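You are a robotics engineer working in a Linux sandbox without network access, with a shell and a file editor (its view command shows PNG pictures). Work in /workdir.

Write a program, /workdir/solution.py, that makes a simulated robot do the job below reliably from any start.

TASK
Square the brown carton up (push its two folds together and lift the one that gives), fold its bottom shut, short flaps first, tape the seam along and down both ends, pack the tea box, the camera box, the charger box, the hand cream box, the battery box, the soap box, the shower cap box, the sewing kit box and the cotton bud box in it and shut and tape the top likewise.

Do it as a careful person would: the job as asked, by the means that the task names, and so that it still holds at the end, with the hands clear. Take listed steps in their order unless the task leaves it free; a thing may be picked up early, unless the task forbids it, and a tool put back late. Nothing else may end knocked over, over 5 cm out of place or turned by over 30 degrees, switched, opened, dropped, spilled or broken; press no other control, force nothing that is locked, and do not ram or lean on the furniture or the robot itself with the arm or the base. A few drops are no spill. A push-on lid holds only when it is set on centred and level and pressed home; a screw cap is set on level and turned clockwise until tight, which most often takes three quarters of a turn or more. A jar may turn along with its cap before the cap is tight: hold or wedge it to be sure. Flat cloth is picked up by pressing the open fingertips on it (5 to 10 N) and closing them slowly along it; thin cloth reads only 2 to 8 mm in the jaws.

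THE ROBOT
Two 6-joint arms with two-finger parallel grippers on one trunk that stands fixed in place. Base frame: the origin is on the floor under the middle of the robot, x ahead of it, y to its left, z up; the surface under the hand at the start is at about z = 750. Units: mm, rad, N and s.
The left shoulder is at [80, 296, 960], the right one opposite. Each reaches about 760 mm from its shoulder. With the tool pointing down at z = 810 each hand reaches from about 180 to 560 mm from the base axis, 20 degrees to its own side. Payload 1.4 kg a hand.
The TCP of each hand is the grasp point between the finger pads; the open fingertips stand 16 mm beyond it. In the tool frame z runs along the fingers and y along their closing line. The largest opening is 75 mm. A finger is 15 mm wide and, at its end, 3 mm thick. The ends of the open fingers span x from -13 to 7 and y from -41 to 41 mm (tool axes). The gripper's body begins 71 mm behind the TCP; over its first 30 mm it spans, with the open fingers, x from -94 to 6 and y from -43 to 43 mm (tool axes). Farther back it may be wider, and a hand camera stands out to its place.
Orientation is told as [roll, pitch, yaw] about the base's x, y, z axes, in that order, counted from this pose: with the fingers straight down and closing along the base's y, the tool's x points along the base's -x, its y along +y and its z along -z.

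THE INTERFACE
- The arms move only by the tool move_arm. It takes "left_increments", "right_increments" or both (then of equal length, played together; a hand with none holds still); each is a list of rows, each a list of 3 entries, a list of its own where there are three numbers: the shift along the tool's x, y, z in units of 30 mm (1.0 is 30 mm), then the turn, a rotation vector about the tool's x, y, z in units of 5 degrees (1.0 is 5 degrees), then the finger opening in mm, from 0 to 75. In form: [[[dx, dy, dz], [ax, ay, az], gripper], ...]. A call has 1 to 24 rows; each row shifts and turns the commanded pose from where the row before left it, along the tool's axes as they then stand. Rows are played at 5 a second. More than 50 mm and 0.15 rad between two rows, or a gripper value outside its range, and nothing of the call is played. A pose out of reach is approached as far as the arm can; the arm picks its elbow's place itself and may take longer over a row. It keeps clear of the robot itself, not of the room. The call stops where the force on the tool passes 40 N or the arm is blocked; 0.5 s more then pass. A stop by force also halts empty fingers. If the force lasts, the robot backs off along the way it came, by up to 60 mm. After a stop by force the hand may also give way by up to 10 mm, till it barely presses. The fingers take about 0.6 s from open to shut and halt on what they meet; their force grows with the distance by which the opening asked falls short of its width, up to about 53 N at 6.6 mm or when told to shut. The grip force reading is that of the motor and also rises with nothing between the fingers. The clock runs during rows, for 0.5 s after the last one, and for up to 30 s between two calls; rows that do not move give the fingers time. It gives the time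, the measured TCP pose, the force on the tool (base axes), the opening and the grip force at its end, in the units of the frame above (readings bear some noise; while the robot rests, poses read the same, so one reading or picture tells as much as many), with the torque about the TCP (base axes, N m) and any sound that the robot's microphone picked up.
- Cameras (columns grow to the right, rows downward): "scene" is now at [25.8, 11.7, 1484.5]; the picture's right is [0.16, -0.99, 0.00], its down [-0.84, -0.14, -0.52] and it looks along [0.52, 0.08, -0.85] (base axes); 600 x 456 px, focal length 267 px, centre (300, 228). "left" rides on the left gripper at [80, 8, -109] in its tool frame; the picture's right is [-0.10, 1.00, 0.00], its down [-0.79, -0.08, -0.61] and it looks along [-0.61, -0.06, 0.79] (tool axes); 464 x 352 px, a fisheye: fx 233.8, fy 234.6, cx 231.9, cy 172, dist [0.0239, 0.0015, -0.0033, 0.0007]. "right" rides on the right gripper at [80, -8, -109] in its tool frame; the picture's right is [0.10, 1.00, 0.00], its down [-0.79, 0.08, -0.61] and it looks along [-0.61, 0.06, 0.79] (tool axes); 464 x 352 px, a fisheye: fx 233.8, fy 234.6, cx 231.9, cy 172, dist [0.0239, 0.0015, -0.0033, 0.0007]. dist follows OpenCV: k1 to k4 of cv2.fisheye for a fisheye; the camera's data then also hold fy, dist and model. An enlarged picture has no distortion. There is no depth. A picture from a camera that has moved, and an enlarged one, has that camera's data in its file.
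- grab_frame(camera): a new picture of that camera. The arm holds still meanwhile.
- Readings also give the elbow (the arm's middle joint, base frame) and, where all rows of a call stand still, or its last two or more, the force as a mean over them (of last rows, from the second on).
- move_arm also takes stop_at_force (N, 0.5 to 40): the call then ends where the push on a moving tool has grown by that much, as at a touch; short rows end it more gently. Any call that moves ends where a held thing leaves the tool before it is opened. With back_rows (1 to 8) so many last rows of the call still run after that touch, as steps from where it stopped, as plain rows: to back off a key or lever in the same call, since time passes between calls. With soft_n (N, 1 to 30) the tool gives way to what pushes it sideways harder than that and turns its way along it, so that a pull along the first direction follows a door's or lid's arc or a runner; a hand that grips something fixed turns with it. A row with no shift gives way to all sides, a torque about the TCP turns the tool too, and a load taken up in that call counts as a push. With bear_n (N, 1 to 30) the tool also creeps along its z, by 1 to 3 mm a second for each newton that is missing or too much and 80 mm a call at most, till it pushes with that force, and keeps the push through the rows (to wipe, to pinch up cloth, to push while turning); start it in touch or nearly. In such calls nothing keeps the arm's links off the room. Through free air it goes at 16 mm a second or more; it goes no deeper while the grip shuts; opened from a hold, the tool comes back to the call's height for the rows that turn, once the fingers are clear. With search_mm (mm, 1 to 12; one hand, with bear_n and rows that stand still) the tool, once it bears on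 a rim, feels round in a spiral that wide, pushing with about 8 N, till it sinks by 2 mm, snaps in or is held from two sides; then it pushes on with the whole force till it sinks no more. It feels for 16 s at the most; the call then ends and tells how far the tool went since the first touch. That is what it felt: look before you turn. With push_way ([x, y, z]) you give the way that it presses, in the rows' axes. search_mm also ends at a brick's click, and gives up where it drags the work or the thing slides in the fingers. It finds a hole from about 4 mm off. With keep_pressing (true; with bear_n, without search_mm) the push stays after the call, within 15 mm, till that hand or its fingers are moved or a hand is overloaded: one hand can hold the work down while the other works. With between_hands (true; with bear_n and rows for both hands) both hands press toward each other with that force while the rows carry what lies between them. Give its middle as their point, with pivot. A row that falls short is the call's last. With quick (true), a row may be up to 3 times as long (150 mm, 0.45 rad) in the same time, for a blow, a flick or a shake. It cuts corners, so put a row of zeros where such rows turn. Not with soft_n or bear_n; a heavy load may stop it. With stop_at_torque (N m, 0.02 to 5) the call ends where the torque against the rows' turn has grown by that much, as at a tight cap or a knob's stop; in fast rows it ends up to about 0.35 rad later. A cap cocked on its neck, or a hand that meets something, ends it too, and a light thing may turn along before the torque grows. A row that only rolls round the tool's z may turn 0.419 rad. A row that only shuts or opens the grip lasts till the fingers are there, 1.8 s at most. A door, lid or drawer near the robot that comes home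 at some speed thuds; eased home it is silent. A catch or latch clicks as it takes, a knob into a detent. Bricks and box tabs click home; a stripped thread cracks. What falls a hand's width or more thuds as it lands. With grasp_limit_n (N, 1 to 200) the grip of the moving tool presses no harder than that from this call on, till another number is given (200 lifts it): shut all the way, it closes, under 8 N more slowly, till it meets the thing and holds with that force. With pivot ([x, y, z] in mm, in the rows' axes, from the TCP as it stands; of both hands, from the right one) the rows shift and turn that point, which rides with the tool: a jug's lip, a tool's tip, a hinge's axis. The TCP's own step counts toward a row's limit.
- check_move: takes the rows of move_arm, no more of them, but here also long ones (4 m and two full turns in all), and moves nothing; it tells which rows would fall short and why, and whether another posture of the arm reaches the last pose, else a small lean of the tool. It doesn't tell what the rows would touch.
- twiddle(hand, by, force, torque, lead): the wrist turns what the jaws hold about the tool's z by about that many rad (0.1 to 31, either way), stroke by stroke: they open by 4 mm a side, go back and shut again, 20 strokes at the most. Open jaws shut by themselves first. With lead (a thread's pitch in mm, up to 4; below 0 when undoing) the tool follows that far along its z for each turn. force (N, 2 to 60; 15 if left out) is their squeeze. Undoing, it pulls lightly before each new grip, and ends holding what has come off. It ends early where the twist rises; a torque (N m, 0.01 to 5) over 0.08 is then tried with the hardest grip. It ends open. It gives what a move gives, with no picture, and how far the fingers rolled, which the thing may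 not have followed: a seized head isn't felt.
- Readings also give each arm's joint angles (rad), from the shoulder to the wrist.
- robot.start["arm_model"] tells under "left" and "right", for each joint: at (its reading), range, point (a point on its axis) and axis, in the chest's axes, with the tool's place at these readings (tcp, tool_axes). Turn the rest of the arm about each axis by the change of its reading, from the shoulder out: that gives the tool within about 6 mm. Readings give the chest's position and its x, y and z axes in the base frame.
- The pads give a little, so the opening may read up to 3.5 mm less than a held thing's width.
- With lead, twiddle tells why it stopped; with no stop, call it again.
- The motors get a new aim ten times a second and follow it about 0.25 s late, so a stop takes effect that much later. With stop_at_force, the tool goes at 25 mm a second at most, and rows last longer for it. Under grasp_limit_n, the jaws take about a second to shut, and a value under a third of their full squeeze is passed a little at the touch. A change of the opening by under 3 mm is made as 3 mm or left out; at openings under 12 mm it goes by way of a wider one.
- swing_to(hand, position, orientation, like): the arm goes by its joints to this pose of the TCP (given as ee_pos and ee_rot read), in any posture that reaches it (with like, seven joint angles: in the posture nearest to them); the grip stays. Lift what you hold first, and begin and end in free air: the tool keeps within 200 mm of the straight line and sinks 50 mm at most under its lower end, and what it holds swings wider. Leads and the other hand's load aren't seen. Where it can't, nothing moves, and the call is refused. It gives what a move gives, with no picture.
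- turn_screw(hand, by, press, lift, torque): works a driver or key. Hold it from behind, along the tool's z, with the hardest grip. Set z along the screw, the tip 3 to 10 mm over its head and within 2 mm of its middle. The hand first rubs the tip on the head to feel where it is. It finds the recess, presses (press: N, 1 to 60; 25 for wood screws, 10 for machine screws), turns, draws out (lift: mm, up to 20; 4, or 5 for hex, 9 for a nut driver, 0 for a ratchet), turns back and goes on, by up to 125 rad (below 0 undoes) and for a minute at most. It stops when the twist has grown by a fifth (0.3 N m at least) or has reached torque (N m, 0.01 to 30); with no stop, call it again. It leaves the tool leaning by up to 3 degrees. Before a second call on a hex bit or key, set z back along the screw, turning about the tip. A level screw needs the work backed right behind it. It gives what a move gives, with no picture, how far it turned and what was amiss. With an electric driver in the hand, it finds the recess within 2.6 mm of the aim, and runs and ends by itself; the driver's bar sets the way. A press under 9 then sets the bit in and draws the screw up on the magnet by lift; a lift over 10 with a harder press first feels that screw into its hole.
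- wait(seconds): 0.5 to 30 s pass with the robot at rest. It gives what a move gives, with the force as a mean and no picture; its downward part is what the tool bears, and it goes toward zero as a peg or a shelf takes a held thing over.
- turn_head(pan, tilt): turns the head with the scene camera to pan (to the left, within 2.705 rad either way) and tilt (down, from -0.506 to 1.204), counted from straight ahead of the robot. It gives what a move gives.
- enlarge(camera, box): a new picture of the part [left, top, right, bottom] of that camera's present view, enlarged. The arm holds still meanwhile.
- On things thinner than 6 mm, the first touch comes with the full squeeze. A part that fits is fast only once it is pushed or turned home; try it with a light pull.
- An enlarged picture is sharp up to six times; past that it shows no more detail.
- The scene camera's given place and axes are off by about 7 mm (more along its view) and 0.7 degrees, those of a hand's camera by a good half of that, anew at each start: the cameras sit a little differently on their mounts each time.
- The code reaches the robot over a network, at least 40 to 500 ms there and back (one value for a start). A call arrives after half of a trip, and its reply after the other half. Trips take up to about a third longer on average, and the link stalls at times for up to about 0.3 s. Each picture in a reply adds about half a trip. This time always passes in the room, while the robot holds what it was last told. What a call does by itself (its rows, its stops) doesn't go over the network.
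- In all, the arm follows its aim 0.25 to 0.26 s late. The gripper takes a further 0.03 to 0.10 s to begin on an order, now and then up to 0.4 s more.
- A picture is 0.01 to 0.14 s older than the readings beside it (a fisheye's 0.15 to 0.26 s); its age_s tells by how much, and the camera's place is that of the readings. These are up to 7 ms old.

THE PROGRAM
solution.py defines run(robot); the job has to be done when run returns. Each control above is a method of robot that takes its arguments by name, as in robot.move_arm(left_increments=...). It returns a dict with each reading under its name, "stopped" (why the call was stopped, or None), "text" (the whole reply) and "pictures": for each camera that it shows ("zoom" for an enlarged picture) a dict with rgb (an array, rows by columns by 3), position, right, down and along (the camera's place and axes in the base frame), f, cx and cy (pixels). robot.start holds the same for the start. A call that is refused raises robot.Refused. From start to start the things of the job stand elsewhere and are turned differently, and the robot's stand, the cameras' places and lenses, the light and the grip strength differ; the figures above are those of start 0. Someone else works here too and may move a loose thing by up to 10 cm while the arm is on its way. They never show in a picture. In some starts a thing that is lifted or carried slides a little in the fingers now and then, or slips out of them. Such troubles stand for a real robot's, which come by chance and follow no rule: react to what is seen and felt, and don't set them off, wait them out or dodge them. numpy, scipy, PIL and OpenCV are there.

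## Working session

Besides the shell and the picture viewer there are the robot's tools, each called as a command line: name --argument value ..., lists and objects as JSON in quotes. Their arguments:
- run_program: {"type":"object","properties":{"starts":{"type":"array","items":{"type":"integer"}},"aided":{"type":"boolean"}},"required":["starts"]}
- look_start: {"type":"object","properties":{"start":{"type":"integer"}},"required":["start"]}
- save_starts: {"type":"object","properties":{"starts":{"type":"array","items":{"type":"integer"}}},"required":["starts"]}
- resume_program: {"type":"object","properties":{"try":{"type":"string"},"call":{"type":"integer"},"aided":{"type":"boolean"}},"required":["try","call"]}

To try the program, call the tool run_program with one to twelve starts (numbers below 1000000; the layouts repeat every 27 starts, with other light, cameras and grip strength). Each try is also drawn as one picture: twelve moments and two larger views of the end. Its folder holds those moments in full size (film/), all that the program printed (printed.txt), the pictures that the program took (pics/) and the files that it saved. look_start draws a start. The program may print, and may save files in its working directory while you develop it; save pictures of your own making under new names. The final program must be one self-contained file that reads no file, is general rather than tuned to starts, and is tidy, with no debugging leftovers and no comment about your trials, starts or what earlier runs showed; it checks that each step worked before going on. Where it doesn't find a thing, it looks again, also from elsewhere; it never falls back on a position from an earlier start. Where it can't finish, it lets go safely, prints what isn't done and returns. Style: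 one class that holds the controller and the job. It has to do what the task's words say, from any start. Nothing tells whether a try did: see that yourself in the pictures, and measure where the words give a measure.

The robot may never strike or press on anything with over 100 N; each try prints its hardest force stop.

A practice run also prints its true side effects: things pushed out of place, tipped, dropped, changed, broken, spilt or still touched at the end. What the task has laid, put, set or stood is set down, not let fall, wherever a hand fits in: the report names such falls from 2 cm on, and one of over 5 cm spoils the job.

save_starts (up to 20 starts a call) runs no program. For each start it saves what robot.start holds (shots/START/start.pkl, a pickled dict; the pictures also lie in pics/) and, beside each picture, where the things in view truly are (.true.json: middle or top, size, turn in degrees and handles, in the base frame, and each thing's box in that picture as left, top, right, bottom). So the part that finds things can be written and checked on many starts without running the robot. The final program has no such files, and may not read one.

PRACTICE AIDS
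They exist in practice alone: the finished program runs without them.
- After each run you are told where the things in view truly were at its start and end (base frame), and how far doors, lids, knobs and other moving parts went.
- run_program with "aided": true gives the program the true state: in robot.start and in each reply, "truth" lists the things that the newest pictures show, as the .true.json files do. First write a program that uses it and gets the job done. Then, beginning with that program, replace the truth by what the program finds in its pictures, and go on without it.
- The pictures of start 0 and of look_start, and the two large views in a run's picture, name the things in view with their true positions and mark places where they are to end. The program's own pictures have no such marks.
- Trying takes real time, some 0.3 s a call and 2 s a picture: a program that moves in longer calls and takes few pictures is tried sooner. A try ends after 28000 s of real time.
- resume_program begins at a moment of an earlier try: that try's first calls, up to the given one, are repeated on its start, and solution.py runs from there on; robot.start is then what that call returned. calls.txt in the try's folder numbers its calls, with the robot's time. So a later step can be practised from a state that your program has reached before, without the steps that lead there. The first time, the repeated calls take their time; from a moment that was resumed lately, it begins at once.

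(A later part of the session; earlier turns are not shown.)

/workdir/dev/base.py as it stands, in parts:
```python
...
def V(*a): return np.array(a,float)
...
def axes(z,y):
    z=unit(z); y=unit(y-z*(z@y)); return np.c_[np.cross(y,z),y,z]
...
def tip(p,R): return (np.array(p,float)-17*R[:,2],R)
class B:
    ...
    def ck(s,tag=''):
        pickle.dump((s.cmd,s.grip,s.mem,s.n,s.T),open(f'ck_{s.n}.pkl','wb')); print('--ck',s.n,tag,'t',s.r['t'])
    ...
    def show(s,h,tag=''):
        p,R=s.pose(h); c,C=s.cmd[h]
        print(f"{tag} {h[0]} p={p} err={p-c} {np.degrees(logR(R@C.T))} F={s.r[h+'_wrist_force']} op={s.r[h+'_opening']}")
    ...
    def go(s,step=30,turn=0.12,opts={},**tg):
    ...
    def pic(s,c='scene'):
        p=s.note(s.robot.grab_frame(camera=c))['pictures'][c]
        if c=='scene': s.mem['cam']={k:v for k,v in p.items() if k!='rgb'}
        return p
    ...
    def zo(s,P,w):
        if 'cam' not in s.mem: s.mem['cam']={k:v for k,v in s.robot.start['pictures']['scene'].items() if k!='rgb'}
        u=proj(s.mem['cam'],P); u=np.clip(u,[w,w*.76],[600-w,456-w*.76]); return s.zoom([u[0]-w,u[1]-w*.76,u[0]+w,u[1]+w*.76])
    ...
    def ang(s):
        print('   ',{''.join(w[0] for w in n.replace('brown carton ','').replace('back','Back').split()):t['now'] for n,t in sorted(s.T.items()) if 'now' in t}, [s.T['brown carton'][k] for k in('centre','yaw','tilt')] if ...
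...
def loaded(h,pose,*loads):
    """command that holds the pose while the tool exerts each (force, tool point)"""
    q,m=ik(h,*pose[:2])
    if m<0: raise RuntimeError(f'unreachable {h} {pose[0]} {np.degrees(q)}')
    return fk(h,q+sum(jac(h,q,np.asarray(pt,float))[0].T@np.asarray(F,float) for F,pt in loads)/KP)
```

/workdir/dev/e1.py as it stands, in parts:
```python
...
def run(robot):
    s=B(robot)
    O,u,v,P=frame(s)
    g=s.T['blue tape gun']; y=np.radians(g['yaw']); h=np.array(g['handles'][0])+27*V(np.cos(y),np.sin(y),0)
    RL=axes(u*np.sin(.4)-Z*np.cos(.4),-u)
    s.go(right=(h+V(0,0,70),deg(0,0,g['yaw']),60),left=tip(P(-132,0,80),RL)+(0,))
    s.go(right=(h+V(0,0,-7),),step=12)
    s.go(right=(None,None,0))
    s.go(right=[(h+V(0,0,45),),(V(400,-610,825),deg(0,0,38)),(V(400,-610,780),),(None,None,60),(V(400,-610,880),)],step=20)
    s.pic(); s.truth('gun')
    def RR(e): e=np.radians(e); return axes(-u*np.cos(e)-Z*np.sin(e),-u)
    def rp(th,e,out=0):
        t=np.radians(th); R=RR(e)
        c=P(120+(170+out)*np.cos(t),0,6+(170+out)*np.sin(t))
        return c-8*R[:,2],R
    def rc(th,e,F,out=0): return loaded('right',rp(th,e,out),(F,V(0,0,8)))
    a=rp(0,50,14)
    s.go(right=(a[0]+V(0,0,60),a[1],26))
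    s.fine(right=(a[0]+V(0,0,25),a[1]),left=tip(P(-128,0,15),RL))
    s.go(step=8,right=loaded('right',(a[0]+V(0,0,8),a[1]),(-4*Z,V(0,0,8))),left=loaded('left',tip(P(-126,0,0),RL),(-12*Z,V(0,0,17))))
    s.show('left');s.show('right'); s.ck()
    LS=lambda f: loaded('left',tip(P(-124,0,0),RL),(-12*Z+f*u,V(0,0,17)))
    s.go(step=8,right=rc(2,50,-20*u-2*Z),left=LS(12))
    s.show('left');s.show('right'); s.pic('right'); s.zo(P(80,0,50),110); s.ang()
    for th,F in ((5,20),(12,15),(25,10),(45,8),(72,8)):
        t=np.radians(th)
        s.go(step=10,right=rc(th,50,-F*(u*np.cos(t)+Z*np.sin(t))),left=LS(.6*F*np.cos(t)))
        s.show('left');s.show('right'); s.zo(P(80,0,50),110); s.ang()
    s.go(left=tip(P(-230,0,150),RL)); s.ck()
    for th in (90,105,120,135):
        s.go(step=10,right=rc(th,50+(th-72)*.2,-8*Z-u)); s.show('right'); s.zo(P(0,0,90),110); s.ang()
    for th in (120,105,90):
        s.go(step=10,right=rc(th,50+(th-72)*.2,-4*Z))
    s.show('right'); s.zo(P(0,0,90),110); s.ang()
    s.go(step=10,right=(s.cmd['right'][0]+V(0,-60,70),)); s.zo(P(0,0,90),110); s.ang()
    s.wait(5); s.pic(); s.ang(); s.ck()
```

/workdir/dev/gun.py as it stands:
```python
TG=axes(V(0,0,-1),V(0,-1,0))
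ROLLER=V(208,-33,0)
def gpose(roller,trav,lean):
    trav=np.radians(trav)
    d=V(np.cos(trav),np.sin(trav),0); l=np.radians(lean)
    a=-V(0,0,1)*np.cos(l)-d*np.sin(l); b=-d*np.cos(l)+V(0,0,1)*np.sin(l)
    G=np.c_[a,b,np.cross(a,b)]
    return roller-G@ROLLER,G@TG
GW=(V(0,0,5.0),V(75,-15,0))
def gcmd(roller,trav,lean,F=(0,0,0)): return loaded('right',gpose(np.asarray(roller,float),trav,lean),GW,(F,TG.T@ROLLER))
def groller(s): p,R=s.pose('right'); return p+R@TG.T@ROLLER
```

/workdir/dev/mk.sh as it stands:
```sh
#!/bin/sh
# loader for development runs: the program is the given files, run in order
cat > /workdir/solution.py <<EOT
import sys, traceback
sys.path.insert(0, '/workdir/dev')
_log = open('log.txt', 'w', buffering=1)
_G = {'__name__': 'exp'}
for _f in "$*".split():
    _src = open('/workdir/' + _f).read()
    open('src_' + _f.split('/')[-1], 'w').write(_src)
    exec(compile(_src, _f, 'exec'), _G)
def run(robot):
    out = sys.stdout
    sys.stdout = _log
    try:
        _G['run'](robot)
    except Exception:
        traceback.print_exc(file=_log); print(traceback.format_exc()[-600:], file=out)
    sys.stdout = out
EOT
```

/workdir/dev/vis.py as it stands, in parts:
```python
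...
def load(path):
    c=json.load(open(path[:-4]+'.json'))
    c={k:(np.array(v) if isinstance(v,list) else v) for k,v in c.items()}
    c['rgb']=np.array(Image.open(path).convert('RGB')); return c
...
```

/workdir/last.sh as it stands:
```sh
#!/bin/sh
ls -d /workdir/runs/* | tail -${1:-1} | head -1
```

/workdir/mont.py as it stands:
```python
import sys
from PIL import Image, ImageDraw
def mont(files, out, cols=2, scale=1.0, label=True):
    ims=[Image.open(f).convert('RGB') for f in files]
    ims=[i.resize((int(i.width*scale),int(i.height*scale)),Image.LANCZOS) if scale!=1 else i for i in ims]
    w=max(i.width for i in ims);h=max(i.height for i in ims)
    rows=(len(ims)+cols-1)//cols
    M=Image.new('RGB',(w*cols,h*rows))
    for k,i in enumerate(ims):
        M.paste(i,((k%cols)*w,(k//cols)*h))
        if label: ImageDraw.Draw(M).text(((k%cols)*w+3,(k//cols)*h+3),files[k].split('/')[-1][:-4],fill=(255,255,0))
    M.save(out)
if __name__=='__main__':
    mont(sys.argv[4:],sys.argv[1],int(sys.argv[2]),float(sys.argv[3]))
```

run_program --starts '[1]' --aided true

```text
start 1: the program ran to its end; ended at 11 s after 5 calls; force stops 0; side effects: none; picture: runs/017_start1/film.png
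truly, at the start (base frame, mm): brown carton middle [470.0, -60.0, 752.0], turned -90.0 degrees; tea box middle [409.0, 318.0, 773.0], turned -147.0 degrees; brown carton inside top [425.0, -60.0, 838.0], turned -90.0 degrees; camera box middle [517.0, 304.0, 772.0], turned 94.0 degrees; charger box middle [616.0, 211.0, 767.0], turned -134.0 degrees; hand cream box middle [540.0, 130.0, 768.0], turned -87.0 degrees; battery box middle [711.0, -104.0, 764.0], turned -3.0 degrees; soap box middle [449.0, 214.0, 762.0], turned 11.0 degrees; shower cap box middle [713.0, 95.0, 762.0], turned -14.0 degrees; sewing kit box middle [340.0, 221.0, 760.0], turned 140.0 degrees; cotton bud box middle [660.0, -239.0, 761.0], turned 65.0 degrees; blue tape gun middle [488.0, -461.0, 779.0], turned 2.0 degrees; brown carton back bottom flap middle [376.0, -230.0, 762.0], turned to 0.0 degrees (shut 90.0, open 0.0); brown carton left bottom flap middle [380.0, -25.0, 759.0], turned to 0.0 degrees (shut 90.0, open 0.0); brown carton left wall middle [470.0, -25.0, 759.0], turned to 2.0 degrees (shut 90.0, open 0.0); brown carton front bottom flap middle [376.0, -60.0, 752.0], turned to 0.0 degrees (shut 90.0, open 0.0)
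truly, at the end (base frame, mm): brown carton middle [470.0, -60.0, 752.0], turned -90.0 degrees; tea box middle [409.0, 318.0, 773.0], turned -147.0 degrees; brown carton inside top [425.0, -60.0, 838.0], turned -90.0 degrees; camera box middle [517.0, 304.0, 772.0], turned 94.0 degrees; charger box middle [616.0, 211.0, 767.0], turned -134.0 degrees; hand cream box middle [540.0, 130.0, 768.0], turned -87.0 degrees; battery box middle [711.0, -104.0, 764.0], turned -3.0 degrees; soap box middle [449.0, 214.0, 762.0], turned 11.0 degrees; shower cap box middle [713.0, 95.0, 762.0], turned -14.0 degrees; sewing kit box middle [340.0, 221.0, 760.0], turned 140.0 degrees; cotton bud box middle [660.0, -239.0, 761.0], turned 65.0 degrees; blue tape gun middle [442.0, -551.0, 779.0], turned 36.0 degrees; brown carton left wall middle [470.0, -25.0, 759.0], turned to 2.0 degrees (shut 90.0, open 0.0); brown carton left bottom flap middle [380.0, -25.0, 759.0], turned to 0.0 degrees (shut 90.0, open 0.0); brown carton left top flap middle [560.0, -25.0, 759.0], turned to 0.0 degrees (shut 90.0, open 0.0); brown carton front bottom flap middle [376.0, -60.0, 752.0], turned to 0.0 degrees (shut 90.0, open 0.0)
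truly, parts that move: brown carton back bottom flap turns from 90 (shut) to 0 (open) degrees: 0 at the start, 0 to 0 on the way, 0 at the end; brown carton left bottom flap turns from 90 (shut) to 0 (open) degrees: 0 at the start, 0 to 0 on the way, 0 at the end; brown carton left wall turns from 90 (shut) to 0 (open) degrees: 2 at the start, 2 to 2 on the way, 2 at the end; brown carton front bottom flap turns from 90 (shut) to 0 (open) degrees: 0 at the start, 0 to 0 on the way, 0 at the end; brown carton left top flap turns from 90 (shut) to 0 (open) degrees: 0 at the start, 0 to 0 on the way, 0 at the end
Traceback (most recent call last):
  File "solution.py", line 13, in run
    _G['run'](robot)
    ~~~~~~~~~^^^^^^^
  File "dev/e1.py", line 22, in run
  File "dev/base.py", line 79, in go
  File "dev/base.py", line 54, in play
RuntimeError: unreachable right row 5/9 [ 446.7 -449.4  841.4] q=[-26.1  63.2  44.1  88.   67.6 -42.4] m=-0.00
```

```bash
cd /workdir; cat > tmp/t.py <<'E'
import json,glob,numpy as np
for st in range(14):
    T={}
    for d in (st,st+27):
        for f in glob.glob(f'shots/{d}/pics/*.true.json'):
            for t in json.load(open(f))['things']: T.setdefault(t['name'],t)
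    c=T.get('brown carton'); g=T.get('blue tape gun')
    if not c: print(st,'none'); continue
    y=np.radians(c['yaw']); u=np.array([np.cos(y),np.sin(y)]); v=np.array([-u[1],u[0]]); O=np.array(c['centre'][:2])
    uv=lambda p:(int((p[:2]-O)@u),int((p[:2]-O)@v))
    print(st,c['centre'][:2],c['yaw']+90,'gun',g and (g['handles'][0][:2],g['yaw'],uv(np.array(g['centre']))),sorted(uv(np.array(t['centre'])) for n,t in T.items() if n.endswith(' box')))
E
python3 tmp/t.py
```

```text
0 [375.0, -38.0] 12.0 gun None [(-378, 67), (-301, 38), (-295, 185), (-209, 142), (-205, 321), (-181, 27), (-110, 201), (-110, 299), (131, 230)]
1 [470.0, -60.0] 0.0 gun ([395.0, -482.0], 2.0, (401, 17)) [(-378, -60), (-364, 47), (-281, -129), (-274, -20), (-271, 146), (-190, 70), (-154, 243), (44, 241), (179, 190)]
2 none
3 none
4 [325.0, -192.0] -43.0 gun None [(-411, -140), (-338, -29), (-316, 80), (-253, -98), (-209, 1), (-204, 193), (-121, 206), (-7, 185), (117, 189)]
5 none
6 [481.0, -19.0] 15.0 gun None [(-380, 96), (-364, 211), (-254, 81), (-216, -17), (-185, 254), (-176, 156), (-73, 204), (-12, 285), (80, 223)]
7 [377.0, 15.0] -3.0 gun ([377.0, -342.0], -19.0, (366, 113)) [(-447, -55), (-345, 118), (-316, -25), (-256, 125), (-188, 73), (-178, -69), (-157, 194), (3, 201), (106, 232)]
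8 none
9 [420.0, -10.0] 0.0 gun None [(-367, 66), (-320, 157), (-317, -96), (-257, -6), (-208, 168), (-163, 63), (-130, 195), (-31, 198), (191, 193)]
10 none
11 [410.0, -70.0] 4.0 gun None [(-396, 34), (-367, -90), (-332, 143), (-221, 15), (-180, 249), (-169, -106), (-77, 190), (37, 228), (130, 205)]
12 [389.0, -138.0] -5.0 gun None [(-405, -110), (-373, 216), (-257, -83), (-257, 54), (-257, 149), (-158, 231), (-90, 215), (1, 242), (139, 189)]
13 none
```

```bash
cd /workdir; cat > tmp/t.py <<'E'
import json,glob,numpy as np
for st in range(14):
    T={}
    for d in (st,st+27):
        for f in glob.glob(f'shots/{d}/pics/*.true.json'):
            for t in json.load(open(f))['things']: T.setdefault(t['name'],t)
    if 'brown carton' in T and 'blue tape gun' in T: continue
    print(st,[(n.replace('brown carton ',''),t['centre'][:2],t.get('yaw',t.get('axis'))) for n,t in T.items() if ('wall' in n or 'gun' in n) ][:2], len(T))
E
python3 tmp/t.py; ls shots; cat tmp/../runs/017_start1/log.txt | head -3
```

```text
0 [('left wall', [367.0, -4.0], [-0.98, -0.2, 0.0]), ('back wall', [409.0, -204.0], [-0.98, -0.2, 0.0])] 16
2 [('left wall', [495.0, -96.0], [-0.99, -0.13, 0.0]), ('back wall', [521.0, -300.0], [-0.99, -0.13, 0.0])] 18
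3 [('left wall', [463.0, -89.0], [-0.98, 0.21, 0.0]), ('back wall', [421.0, -290.0], [-0.98, 0.21, 0.0])] 17
4 [('back wall', [210.0, -317.0], [-0.73, 0.68, 0.0]), ('left wall', [349.0, -167.0], [-0.73, 0.68, 0.0])] 17
5 [('left wall', [520.0, -75.0], [-1.0, 0.0, 0.0]), ('back wall', [520.0, -280.0], [-1.0, 0.0, 0.0])] 16
6 [('left wall', [472.0, 15.0], [-0.97, -0.25, 0.0]), ('back wall', [524.0, -183.0], [-0.97, -0.25, 0.0])] 17
8 [('back wall', [411.0, -242.0], [-0.98, 0.18, 0.0]), ('left wall', [448.0, -40.0], [-0.98, 0.18, 0.0])] 16
9 [('back wall', [420.0, -180.0], [-1.0, 0.0, 0.0]), ('left wall', [420.0, 25.0], [-1.0, 0.0, 0.0])] 16
10 [('back wall', [476.0, -274.0], [-0.96, 0.29, 0.0]), ('left wall', [534.0, -78.0], [-0.96, 0.29, 0.0])] 16
11 [('left wall', [408.0, -35.0], [-1.0, -0.07, 0.0])] 16
12 [('left wall', [392.0, -103.0], [-1.0, 0.08, 0.0]), ('back wall', [375.0, -307.0], [-1.0, 0.08, 0.0])] 16
13 [('left wall', [464.0, -66.0], [-1.0, -0.07, 0.0]), ('back wall', [477.0, -270.0], [-1.0, -0.07, 0.0])] 16
0
1
10
11
12
13
2
27
28
29
3
30
31
32
33
34
4
5
6
7
8
9
    blue tape gun {'centre': [442.0, -551.0, 779.0], 'yaw': 36.0, 'tilt': 0, 'foot_top_z': [750.0, 808.0], 'handles': [[377.0, -621.0, 779.0]]}
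Traceback (most recent call last):
  File "solution.py", line 13, in run
```

```bash
cd /workdir
sed -i 's|def RR(e): e=np.radians(e); return axes(-u\*np.cos(e)-Z\*np.sin(e),-u)|def RR(e): e=np.radians(e); return axes(-u*np.cos(e)-Z*np.sin(e)+.5*v,-u*np.sin(e)+Z*np.cos(e))|' dev/e1.py; grep RR dev/e1.py | head -2
```

```text
    def RR(e): e=np.radians(e); return axes(-u*np.cos(e)-Z*np.sin(e)+.5*v,-u*np.sin(e)+Z*np.cos(e))
        t=np.radians(th); R=RR(e)
```

run_program --starts '[1]' --aided true

```text
start 1: the program ran to its end; ended at 49 s after 41 calls; force stops 0; side effects: none; picture: runs/018_start1/film.png
truly, at the start (base frame, mm): brown carton middle [470.0, -60.0, 752.0], turned -90.0 degrees; tea box middle [409.0, 318.0, 773.0], turned -147.0 degrees; brown carton inside top [425.0, -60.0, 838.0], turned -90.0 degrees; camera box middle [517.0, 304.0, 772.0], turned 94.0 degrees; charger box middle [616.0, 211.0, 767.0], turned -134.0 degrees; hand cream box middle [540.0, 130.0, 768.0], turned -87.0 degrees; battery box middle [711.0, -104.0, 764.0], turned -3.0 degrees; soap box middle [449.0, 214.0, 762.0], turned 11.0 degrees; shower cap box middle [713.0, 95.0, 762.0], turned -14.0 degrees; sewing kit box middle [340.0, 221.0, 760.0], turned 140.0 degrees; cotton bud box middle [660.0, -239.0, 761.0], turned 65.0 degrees; blue tape gun middle [488.0, -461.0, 779.0], turned 2.0 degrees; brown carton back bottom flap middle [376.0, -230.0, 762.0], turned to 0.0 degrees (shut 90.0, open 0.0); brown carton left bottom flap middle [380.0, -25.0, 759.0], turned to 0.0 degrees (shut 90.0, open 0.0); brown carton left wall middle [470.0, -25.0, 759.0], turned to 2.0 degrees (shut 90.0, open 0.0); brown carton front bottom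 flap middle [376.0, -60.0, 752.0], turned to 0.0 degrees (shut 90.0, open 0.0)
truly, at the end (base frame, mm): brown carton middle [449.0, 3.0, 752.0], turned -87.0 degrees; tea box middle [409.0, 318.0, 773.0], turned -147.0 degrees; brown carton inside top [405.0, 1.0, 838.0], turned -87.0 degrees; camera box middle [517.0, 304.0, 772.0], turned 94.0 degrees; charger box middle [616.0, 211.0, 767.0], turned -134.0 degrees; hand cream box middle [541.0, 165.0, 768.0], turned -94.0 degrees; battery box middle [711.0, -104.0, 764.0], turned -3.0 degrees; soap box middle [449.0, 214.0, 762.0], turned 11.0 degrees; shower cap box middle [713.0, 95.0, 762.0], turned -14.0 degrees; sewing kit box middle [340.0, 221.0, 760.0], turned 140.0 degrees; cotton bud box middle [660.0, -239.0, 761.0], turned 65.0 degrees; brown carton left wall middle [447.0, 39.0, 765.0], turned to 6.5 degrees (shut 90.0, open 0.0); brown carton left top flap middle [537.0, 44.0, 765.0], turned to 0.1 degrees (shut 90.0, open 0.0); brown carton back wall middle [459.0, -165.0, 775.0], turned to 173.5 degrees (shut 90.0, open 0.0); brown carton back bottom flap middle [365.0, -171.0, 775.0], turned to 0.1 degrees (shut 90.0, open 0.0); brown carton right bottom flap middle [371.0, -206.0, 762.0], turned to 0.4 degrees (shut 90.0, open 0.0)
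truly, parts that move: brown carton back bottom flap turns from 90 (shut) to 0 (open) degrees: 0 at the start, 0 to 0.1 on the way, 0.1 at the end; brown carton left bottom flap turns from 90 (shut) to 0 (open) degrees: 0 at the start, 0 to 0 on the way, -0 at the end; brown carton left wall turns from 90 (shut) to 0 (open) degrees: 2 at the start, 2 to 49.1 on the way, 6.5 at the end; brown carton front bottom flap turns from 90 (shut) to 0 (open) degrees: 0 at the start, 0 to 0.8 on the way, 0.8 at the end; brown carton left top flap turns from 90 (shut) to 0 (open) degrees: 0 at the start, 0 to 0.1 on the way, 0.1 at the end; brown carton back wall turns from 90 (shut) to 0 (open) degrees: 178 at the start, 130.9 to 178 on the way, 173.5 at the end; brown carton right wall turns from 90 (shut) to 0 (open) degrees: 2 at the start, 2 to 49.1 on the way, 6.5 at the end; brown carton right bottom flap turns from 90 (shut) to 0 (open) degrees: -0 at the start, -0 to 0.4 on the way, 0.4 at the end
```

```bash
cd /workdir; d=$(./last.sh); cat $d/log.txt | cut -c1-220; python3 mont.py tmp/a.png 4 0.6 $(ls $d/pics/*.png | tail -n +5)
```

```text
STOP stopped in row 6 (right hand): the held thing left the tool; the commanded pose is now the measured one
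    blue tape gun {'centre': [479.0, -462.0, 779.0], 'yaw': 3.0, 'tilt': 0, 'foot_top_z': [750.0, 808.0], 'handles': [[387.0, -484.0, 779.0]]}
 l p=[464.6  85.  763.1] err=[ 11.6 -10.4  40. ] [-4.3 -1.9  0.7] F=[4.7, -1.0, 11.8] op=0.0
 r p=[ 471.9 -367.7  789.3] err=[13.8  3.7 33.8] [ 3.1 -4.5  0.5] F=[-5.9, 3.6, 11.9] op=25.5
--ck 11  t 16.0
 l p=[462.6  79.5 764.4] err=[ 6.9 48.2 20.4] [6.9 0.2 2.4] F=[1.0, 11.7, 11.4] op=0.0
 r p=[ 459.8 -335.5  783.2] err=[ 35.7 -65.6  -2.1] [-12.9  -9.9  -3.7] F=[-0.5, -19.6, 8.4] op=26.6
    {'Bbf': 0.0, 'Bw': 178.0, 'fbf': 0.0, 'lbf': 0.0, 'ltf': 0.0, 'lw': 2.0, 'rbf': -0.0, 'rw': 2.0} [[473.0, -46.0, 752.0], -92.0, 0]
 l p=[462.5  79.6 764.4] err=[ 6.8 48.1 20.5] [6.8 0.2 2.4] F=[0.3, 11.0, 10.5] op=0.0
 r p=[ 460.  -335.3  784.5] err=[ 34.6 -65.5 -10.6] [-13.1 -10.2  -4. ] F=[2.8, -19.3, 1.9] op=26.9
    {'Bw': 178.0, 'lbf': 0.0, 'lw': 2.0, 'rbf': -0.0, 'rw': 2.0} [[473.0, -46.0, 752.0], -92.0, 0]
 l p=[463.   80.4 764.1] err=[ 7.1 32.9 26.6] [ 3.7 -0.2  1.8] F=[-1.5, 10.1, 12.0] op=0.0
 r p=[ 454.9 -335.7  785.2] err=[ 21.1 -47.  -17.4] [-10.3  -5.7  -2.7] F=[4.4, -14.8, -3.7] op=26.9
    {'Bw': 178.0, 'lbf': 0.0, 'lw': 2.0, 'rbf': -0.0, 'rw': 2.0} [[471.0, -46.0, 752.0], -93.0, 0]
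 l p=[463.1  81.3 763.8] err=[ 7.8 16.4 32.4] [ 0.5 -0.8  1.1] F=[2.5, 5.8, 12.0] op=0.0
 r p=[ 454.5 -334.3  814.7] err=[ 11.4 -32.3 -12.9] [-6.8 -3.  -1.9] F=[0.6, -7.4, -1.9] op=26.6
    {'Bw': 177.5, 'lbf': 0.0, 'lw': 2.5, 'rbf': -0.0, 'rw': 2.5} [[471.0, -46.0, 760.0], -93.0, 4]
 l p=[463.3  82.1 763.7] err=[ 8.7  6.5 35.7] [-1.5 -1.3  0.7] F=[-1.5, 3.4, 11.6] op=0.0
 r p=[ 464.9 -324.9  857.4] err=[ 18.2 -38.9  -8.9] [-7.7 -4.3 -2.7] F=[4.8, -11.5, -1.2] op=26.6
    {'Bw': 177.1, 'lbf': 0.0, 'lw': 2.9, 'rbf': -0.0, 'rw': 2.9} [[474.0, -44.0, 772.0], -91.0, 10]
 l p=[463.6  83.  763.3] err=[ 9.9 -2.7 38.2] [-3.  -1.7  0.7] F=[2.7, 1.6, 8.9] op=0.0
 r p=[ 471.4 -273.7  906.1] err=[ 25.1 -37.7  11.4] [-6.1 -6.5 -3.5] F=[1.2, -10.2, 5.5] op=26.3
    {'Bw': 130.9, 'lbf': -0.0, 'ltf': -0.0, 'lw': 49.1, 'rw': 49.1} [[476.0, -47.0, 752.0], -90.0, 0]
--ck 25  t 29.0
 r p=[ 442.6 -192.9  893.5] err=[-1.3 -1.5 -4.3] [ 0.2  0.7 -0. ] F=[6.4, -1.3, 0.1] op=26.0
    {'Bbf': 0.1, 'Btf': -0.0, 'Bw': 173.5, 'rbf': 0.4, 'rtf': -0.1, 'rw': 6.5} [[449.0, 3.0, 752.0], -87.0, 0]
 r p=[ 436.7 -151.1  888.5] err=[-4.6 -1.6 -1.8] [0.2 0.7 0.2] F=[-1.8, -0.4, 0.4] op=26.0
    {'Bbf': 0.1, 'Btf': -0.0, 'Bw': 173.5, 'rbf': 0.4, 'rw': 6.5} [[449.0, 3.0, 752.0], -87.0, 0]
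 r p=[ 435.1 -113.4  872.6] err=[-4.1 -2.6  0.5] [-0.   0.4  0.3] F=[-4.1, -2.4, 0.9] op=26.0
    {'Bbf': 0.1, 'Btf': -0.0, 'Bw': 173.5, 'rbf': 0.4, 'rw': 6.5} [[449.0, 3.0, 752.0], -87.0, 0]
 r p=[433.2 -81.3 845.7] err=[-4.4 -3.5  1.1] [0.1 0.3 0.4] F=[-3.9, -1.8, 0.3] op=26.0
    {'Bbf': 0.1, 'Bw': 173.5, 'fbf': 0.8, 'lw': 6.5, 'rw': 6.5} [[449.0, 3.0, 752.0], -87.0, 0]
 r p=[ 457.6 -189.7  910.1] err=[ 1.4  0.1 -3.5] [-0.3  0.1 -0.5] F=[5.6, 1.2, -0.2] op=26.0
    {'Bbf': 0.1, 'Btf': -0.0, 'Bw': 173.5, 'rbf': 0.4, 'rw': 6.5} [[449.0, 3.0, 752.0], -87.0, 0]
    {'Bbf': 0.1, 'Bw': 173.5, 'ltf': 0.1, 'lw': 6.5, 'rw': 6.5} [[449.0, 3.0, 752.0], -87.0, 0]
    {'Bbf': 0.1, 'Bw': 173.5, 'ltf': 0.1, 'lw': 6.5, 'rw': 6.5} [[449.0, 3.0, 752.0], -87.0, 0]
--ck 41  t 49.1
```

View /workdir/tmp/a.png

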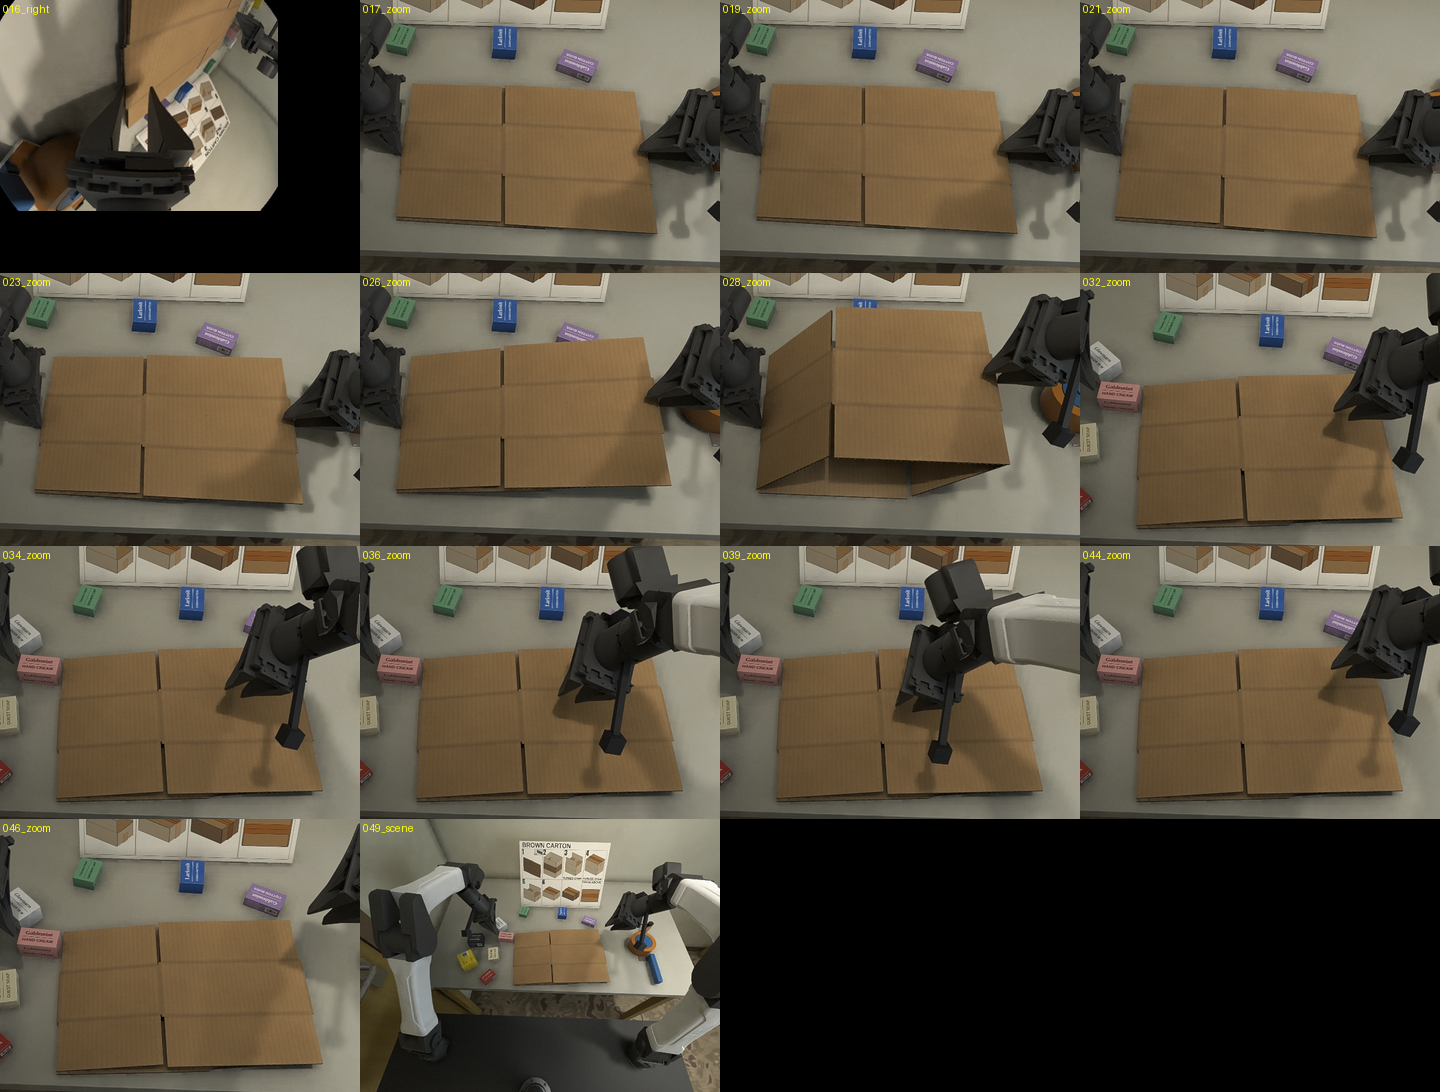

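```bash
cd /workdir; python3 - <<'E'
s=open('dev/e1.py').read()
a=s.index("    g=s.T['blue tape gun']"); b=s.index("    def RR(e)")
s=s[:a]+'''    RL=axes(u*np.sin(.4)-Z*np.cos(.4),-u)
    for k in range(3):
        g=s.T['blue tape gun']; y=np.radians(g['yaw']); h=np.array(g['handles'][0])+27*V(np.cos(y),np.sin(y),0)
        s.go(right=(h+V(0,0,70),deg(0,0,g['yaw']),60),left=tip(P(-132,0,80),RL)+(0,))
        s.go(right=(h+V(0,0,-7),),step=12)
        s.go(right=(None,None,0))
        r=s.go(right=[(h+V(0,0,45),),(V(400,-610,825),deg(0,0,38)),(V(400,-610,780),),(None,None,60),(V(400,-610,880),)],step=20)
        if not r['stopped']: print(r['text']); break
        s.go(right=(s.cmd['right'][0]+V(0,0,80),None,60)); s.pic('right')
'''+s[b:]
s=s.replace("((5,20),(12,15),(25,10),(45,8),(72,8))","((15,20),(30,17),(50,10),(80,8))").replace("s.show('left');s.show('right'); s.pic('right'); s.zo(P(80,0,50),110); s.ang()","s.show('left');s.show('right'); s.pic('right')")
s=s.replace("for th in (90,105,120,135):","for th in (100,120,135):")
open('dev/e1.py','w').write(s)
E
```

```text
(no output)
```

run_program --starts '[1]' --aided true

```text
start 1: the program ran to its end; ended at 51 s after 33 calls; force stops 0; side effects: none; picture: runs/019_start1/film.png
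truly, at the start (base frame, mm): brown carton middle [470.0, -60.0, 752.0], turned -90.0 degrees; tea box middle [409.0, 318.0, 773.0], turned -147.0 degrees; brown carton inside top [425.0, -60.0, 838.0], turned -90.0 degrees; camera box middle [517.0, 304.0, 772.0], turned 94.0 degrees; charger box middle [616.0, 211.0, 767.0], turned -134.0 degrees; hand cream box middle [540.0, 130.0, 768.0], turned -87.0 degrees; battery box middle [711.0, -104.0, 764.0], turned -3.0 degrees; soap box middle [449.0, 214.0, 762.0], turned 11.0 degrees; shower cap box middle [713.0, 95.0, 762.0], turned -14.0 degrees; sewing kit box middle [340.0, 221.0, 760.0], turned 140.0 degrees; cotton bud box middle [660.0, -239.0, 761.0], turned 65.0 degrees; blue tape gun middle [488.0, -461.0, 779.0], turned 2.0 degrees; brown carton back bottom flap middle [376.0, -230.0, 762.0], turned to 0.0 degrees (shut 90.0, open 0.0); brown carton left bottom flap middle [380.0, -25.0, 759.0], turned to 0.0 degrees (shut 90.0, open 0.0); brown carton left wall middle [470.0, -25.0, 759.0], turned to 2.0 degrees (shut 90.0, open 0.0); brown carton front bottom flap middle [376.0, -60.0, 752.0], turned to 0.0 degrees (shut 90.0, open 0.0)
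truly, at the end (base frame, mm): brown carton middle [466.0, 157.0, 752.0], turned -93.0 degrees; tea box middle [403.0, 340.0, 773.0], turned -131.0 degrees; brown carton inside top [421.0, 159.0, 839.0], turned -93.0 degrees; camera box middle [514.0, 368.0, 772.0], turned 113.0 degrees; charger box middle [646.0, 254.0, 767.0], turned -161.0 degrees; hand cream box middle [548.0, 305.0, 768.0], turned -94.0 degrees; battery box middle [711.0, -104.0, 764.0], turned -3.0 degrees; soap box middle [460.0, 302.0, 762.0], turned -4.0 degrees; shower cap box middle [713.0, 95.0, 762.0], turned -14.0 degrees; sewing kit box middle [328.0, 304.0, 760.0], turned -166.0 degrees; cotton bud box middle [660.0, -239.0, 761.0], turned 65.0 degrees; brown carton left wall middle [468.0, 192.0, 759.0], turned to 2.0 degrees (shut 90.0, open 0.0); brown carton left bottom flap middle [378.0, 196.0, 758.0], turned to 0.3 degrees (shut 90.0, open 0.0); brown carton front bottom flap middle [372.0, 161.0, 752.0], turned to -0.0 degrees (shut 90.0, open 0.0); brown carton left top flap middle [557.0, 187.0, 759.0], turned to -0.0 degrees (shut 90.0, open 0.0); brown carton front top flap middle [559.0, 152.0, 752.0], turned to 0.1 degrees (shut 90.0, open 0.0)
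truly, parts that move: brown carton back bottom flap turns from 90 (shut) to 0 (open) degrees: 0 at the start, 0 to 0 on the way, 0 at the end; brown carton left bottom flap turns from 90 (shut) to 0 (open) degrees: 0 at the start, 0 to 0.3 on the way, 0.3 at the end; brown carton left wall turns from 90 (shut) to 0 (open) degrees: 2 at the start, 2 to 2 on the way, 2 at the end; brown carton front bottom flap turns from 90 (shut) to 0 (open) degrees: 0 at the start, -0.1 to 0 on the way, -0 at the end; brown carton left top flap turns from 90 (shut) to 0 (open) degrees: 0 at the start, -0.5 to 0 on the way, -0 at the end; brown carton back wall turns from 90 (shut) to 0 (open) degrees: 178 at the start, 178 to 178 on the way, 178 at the end; brown carton right wall turns from 90 (shut) to 0 (open) degrees: 2 at the start, 2 to 2 on the way, 2 at the end; brown carton right bottom flap turns from 90 (shut) to 0 (open) degrees: -0 at the start, -0 to -0 on the way, -0 at the end
```

```bash
cd /workdir; d=$(./last.sh); cat $d/log.txt | cut -c1-320; python3 mont.py tmp/a.png 4 0.6 $(ls $d/pics/*.png | tail -n +4)
```

```text
t: 10.7
left_ee_pos: [467.4, 83.9, 849.5]
left_ee_rot: [-0.385, 0.005, -0.005]
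left_wrist_force: [-4.4, 1.5, 0.1]
left_wrist_torque: [0.09, 0.04, -0.07]
left_opening: 0.0
left_gripper_force: 39.9
left_joint angles: [0.328, 0.873, 0.0, 1.15, 0.995, 1.204, 0.346]
left_elbow: [270.0, 228.9, 1129.9]
right_ee_pos: [398.2, -608.1, 869.2]
right_ee_rot: [0.019, 0.012, 0.667]
right_wrist_force: [5.3, -3.5, -0.8]
right_wrist_torque: [-0.02, 0.02, -0.04]
right_opening: 59.9
right_gripper_force: 0.1
right_joint angles: [-0.642, 0.864, 0.0, 1.037, 1.264, 1.578, -1.309]
right_elbow: [236.9, -432.2, 1131.8]
right joints allow a turn about the tool's z of: [3.491, -0.698]
chest position: [0.1, -0.0, 959.9]
chest axes: [[1.0, 0.0, 0.0], [0.0, 1.0, 0.0], [0.0, 0.0, 1.0]]
head pan, tilt: [0.035, 1.04]
 l p=[464.9  81.  762.8] err=[ 11.9 -14.4  39.7] [-4.7 -1.7  0.7] F=[-5.0, 2.5, 11.9] op=0.0
 r p=[ 464.5 -369.9  775.4] err=[ 6.4  1.5 19.9] [ 1.5 -1.8 -0.2] F=[1.2, -2.6, 6.9] op=25.5
--ck 8  t 17.4
 l p=[463.9  76.4 764.2] err=[ 8.2 45.1 20.2] [6.3 0.5 2.7] F=[0.1, 12.0, 12.7] op=0.0
 r p=[ 451.2 -326.5  776.7] err=[ 27.1 -56.6  -8.6] [-11.5  -6.8  -3.7] F=[1.2, -16.4, 2.9] op=26.6
STOP stopped in row 3 (right hand): the held thing left the tool; the commanded pose is now the measured one
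STOP stopped in row 3 (right hand): the held thing left the tool; the commanded pose is now the measured one
 l p=[463.8  82.  764.8] err=[0. 0. 0.] [0. 0. 0.] F=[1.5, 1.5, 1.8] op=0.0
 r p=[ 451.6 -327.2  801.2] err=[0. 0. 0.] [0. 0. 0.] F=[-1.3, -3.4, 1.6] op=23.0
    {'Bbf': 0.0, 'Bw': 178.0, 'fbf': 0.0, 'lbf': 0.0, 'ltf': 0.0, 'lw': 2.0, 'rbf': -0.0, 'rw': 2.0} [[470.0, -45.0, 762.0], -92.0, 5]
 l p=[462.5  79.9 764.3] err=[ 6.6 32.5 26.7] [4.1 0.3 1.8] F=[1.1, 11.7, 14.3] op=0.0
 r p=[ 442.4 -318.4  817.8] err=[ 17.2 -42.2 -15.8] [-9.5 -4.  -2.4] F=[0.9, -15.2, 0.8] op=27.2
    {'Bw': 178.0, 'lbf': 0.0, 'lw': 2.0, 'rbf': -0.0, 'rw': 2.0} [[467.0, -45.0, 767.0], -93.0, 7]
 l p=[462.9  81.4 763.8] err=[ 8.1  8.2 35.1] [-0.7 -0.6  1.1] F=[1.0, 5.7, 14.1] op=0.0
 r p=[ 456.1 -310.9  858.2] err=[ 14.7 -36.6 -11.5] [-8.2 -2.9 -2.3] F=[-0.7, -12.1, 1.3] op=26.9
    {'Bw': 178.0, 'lbf': 0.0, 'lw': 2.0, 'rbf': -0.0, 'rw': 2.0} [[471.0, -43.0, 779.0], -91.0, 13]
 l p=[463.8  83.5 763. ] err=[10.4 -5.6 38.9] [-3.6 -0.8  1.5] F=[-2.3, 5.1, 13.5] op=0.0
 r p=[ 486.3 -290.8  903.7] err=[ 40.1 -72.4   6.8] [-13.3  -9.3  -6. ] F=[-1.4, -21.2, 7.0] op=28.3
    {'Bw': 178.0, 'lbf': 0.0, 'lw': 2.0, 'rbf': -0.0, 'rw': 2.0} [[480.0, -38.0, 792.0], -87.0, 20]
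STOP stopped in row 5 (right hand): the held thing left the tool; the commanded pose is now the measured one
--ck 19  t 31.7
STOP stopped in row 1 (right hand): the held thing left the tool; the commanded pose is now the measured one
 r p=[ 464.7 -229.1  900.2] err=[0. 0. 0.] [0. 0. 0.] F=[0.0, -0.8, -0.3] op=25.8
    {'Bw': 178.0, 'lbf': 0.0, 'lw': 2.0, 'rbf': -0.0, 'rw': 2.0} [[466.0, 35.0, 790.0], -88.0, 19]
 r p=[ 445.2 -145.5  868.6] err=[  6.  -34.7  -3.5] [-4.8 -1.1 -3.1] F=[-1.5, -11.7, 1.7] op=27.2
    {'fbf': -0.0, 'lbf': 0.0, 'ltf': -0.5, 'lw': 2.0, 'rw': 2.0} [[466.0, 119.0, 780.0], -92.0, 14]
 r p=[ 433.9 -109.8  834.8] err=[ -3.7 -32.   -9.8] [-5.5  1.2 -2.8] F=[-7.4, -8.7, -0.4] op=27.2
    {'fbf': -0.1, 'lbf': 0.1, 'ltf': -0.3, 'lw': 2.0, 'rw': 2.0} [[463.0, 159.0, 769.0], -94.0, 8]
 r p=[ 459.6 -188.8  909.6] err=[ 3.4  1.  -4. ] [-0.2 -0.1 -0.1] F=[2.2, 0.1, -0.2] op=24.9
    {'fbf': -0.0, 'ftf': 0.1, 'lbf': 0.3, 'ltf': -0.0, 'lw': 2.0} [[466.0, 157.0, 752.0], -93.0, 0]
    {'fbf': -0.0, 'ftf': 0.1, 'lbf': 0.3, 'ltf': -0.0, 'lw': 2.0} [[466.0, 157.0, 752.0], -93.0, 0]
    {'fbf': -0.0, 'ftf': 0.1, 'lbf': 0.3, 'ltf': -0.0, 'lw': 2.0} [[466.0, 157.0, 752.0], -93.0, 0]
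--ck 33  t 50.9
```

View /workdir/tmp/a.png

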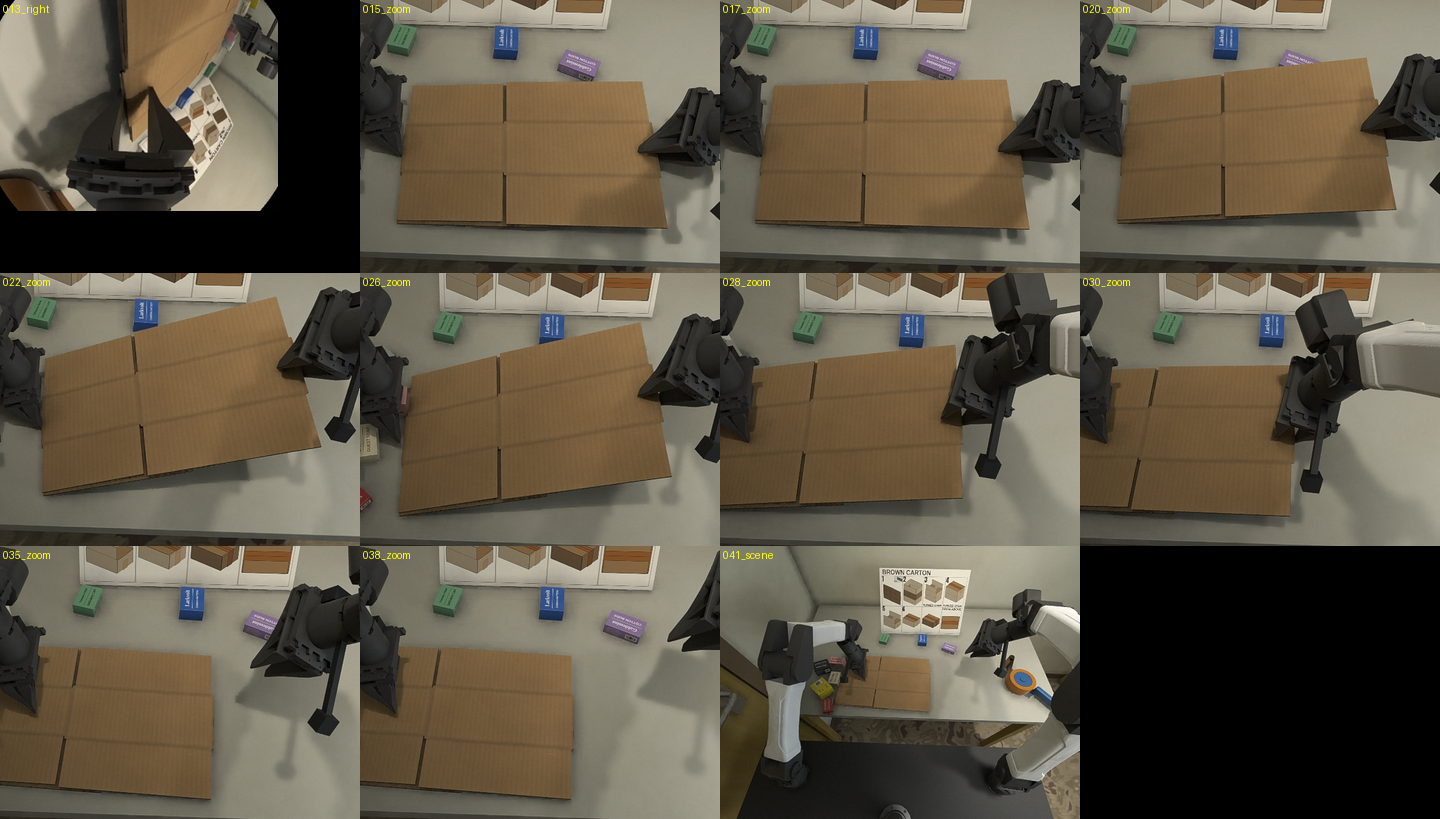

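```bash
cd /workdir
cat > dev/e1.py <<'E'
def frame(s):
    t=s.T['brown carton']; y=np.radians(t['yaw']); u=V(np.cos(y),np.sin(y),0); v=np.cross(Z,u)
    O=V(*t['centre'][:2],750)
    return O,u,v,lambda a,b,c: O+a*u+b*v+c*Z
def run(robot):
    s=B(robot,(19,8))
    O,u,v,P=frame(s)
    RL=axes(u*np.sin(.4)-Z*np.cos(.4),-u)
    def RR(e): e=np.radians(e); return axes(-u*np.cos(e)-Z*np.sin(e)+.3*v,-u*np.sin(e)+Z*np.cos(e))
    def rc(th,e,F,r=170):
        t=np.radians(th); return loaded('right',tip(P(113+r*np.cos(t),0,2+r*np.sin(t)),RR(e)),(F,V(0,0,17)))
    s.go(right=[(s.cmd['right'][0]+V(0,-10,50),),tip(P(310,0,25),RR(75))+(0,)])
    s.go(step=8,right=rc(0,75,-3*Z,190))
    LS=lambda f: loaded('left',tip(P(-124,0,0),RL),(-14*Z+f*u,V(0,0,17)))
    s.go(step=10,right=rc(0,70,-20*u-Z),left=LS(14))
    s.show('left');s.show('right'); s.pic('right'); s.ang(); s.ck()
    for th,F in ((10,20),(20,20),(30,17),(50,10),(80,5)):
        t=np.radians(th)
        s.go(step=10,right=rc(th,70-th*.2,-F*(u*np.cos(t)+Z*np.sin(t))),left=LS(.7*F*np.cos(t)))
        s.show('right'); s.zo(P(80,0,50),110); s.ang()
    s.ck()
E
dev/mk.sh dev/base.py dev/gun.py dev/e1.py
cat > show.sh <<'E'
#!/bin/sh
# show.sh [skip] [cols] [scale]
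cd /workdir; d=$(./last.sh); cut -c1-240 $d/log.txt; python3 mont.py tmp/a.png ${2:-4} ${3:-0.6} $(ls $d/pics/*.png | tail -n +$((${1:-0}+1)))
E
chmod +x show.sh
```

```text
(no output)
```

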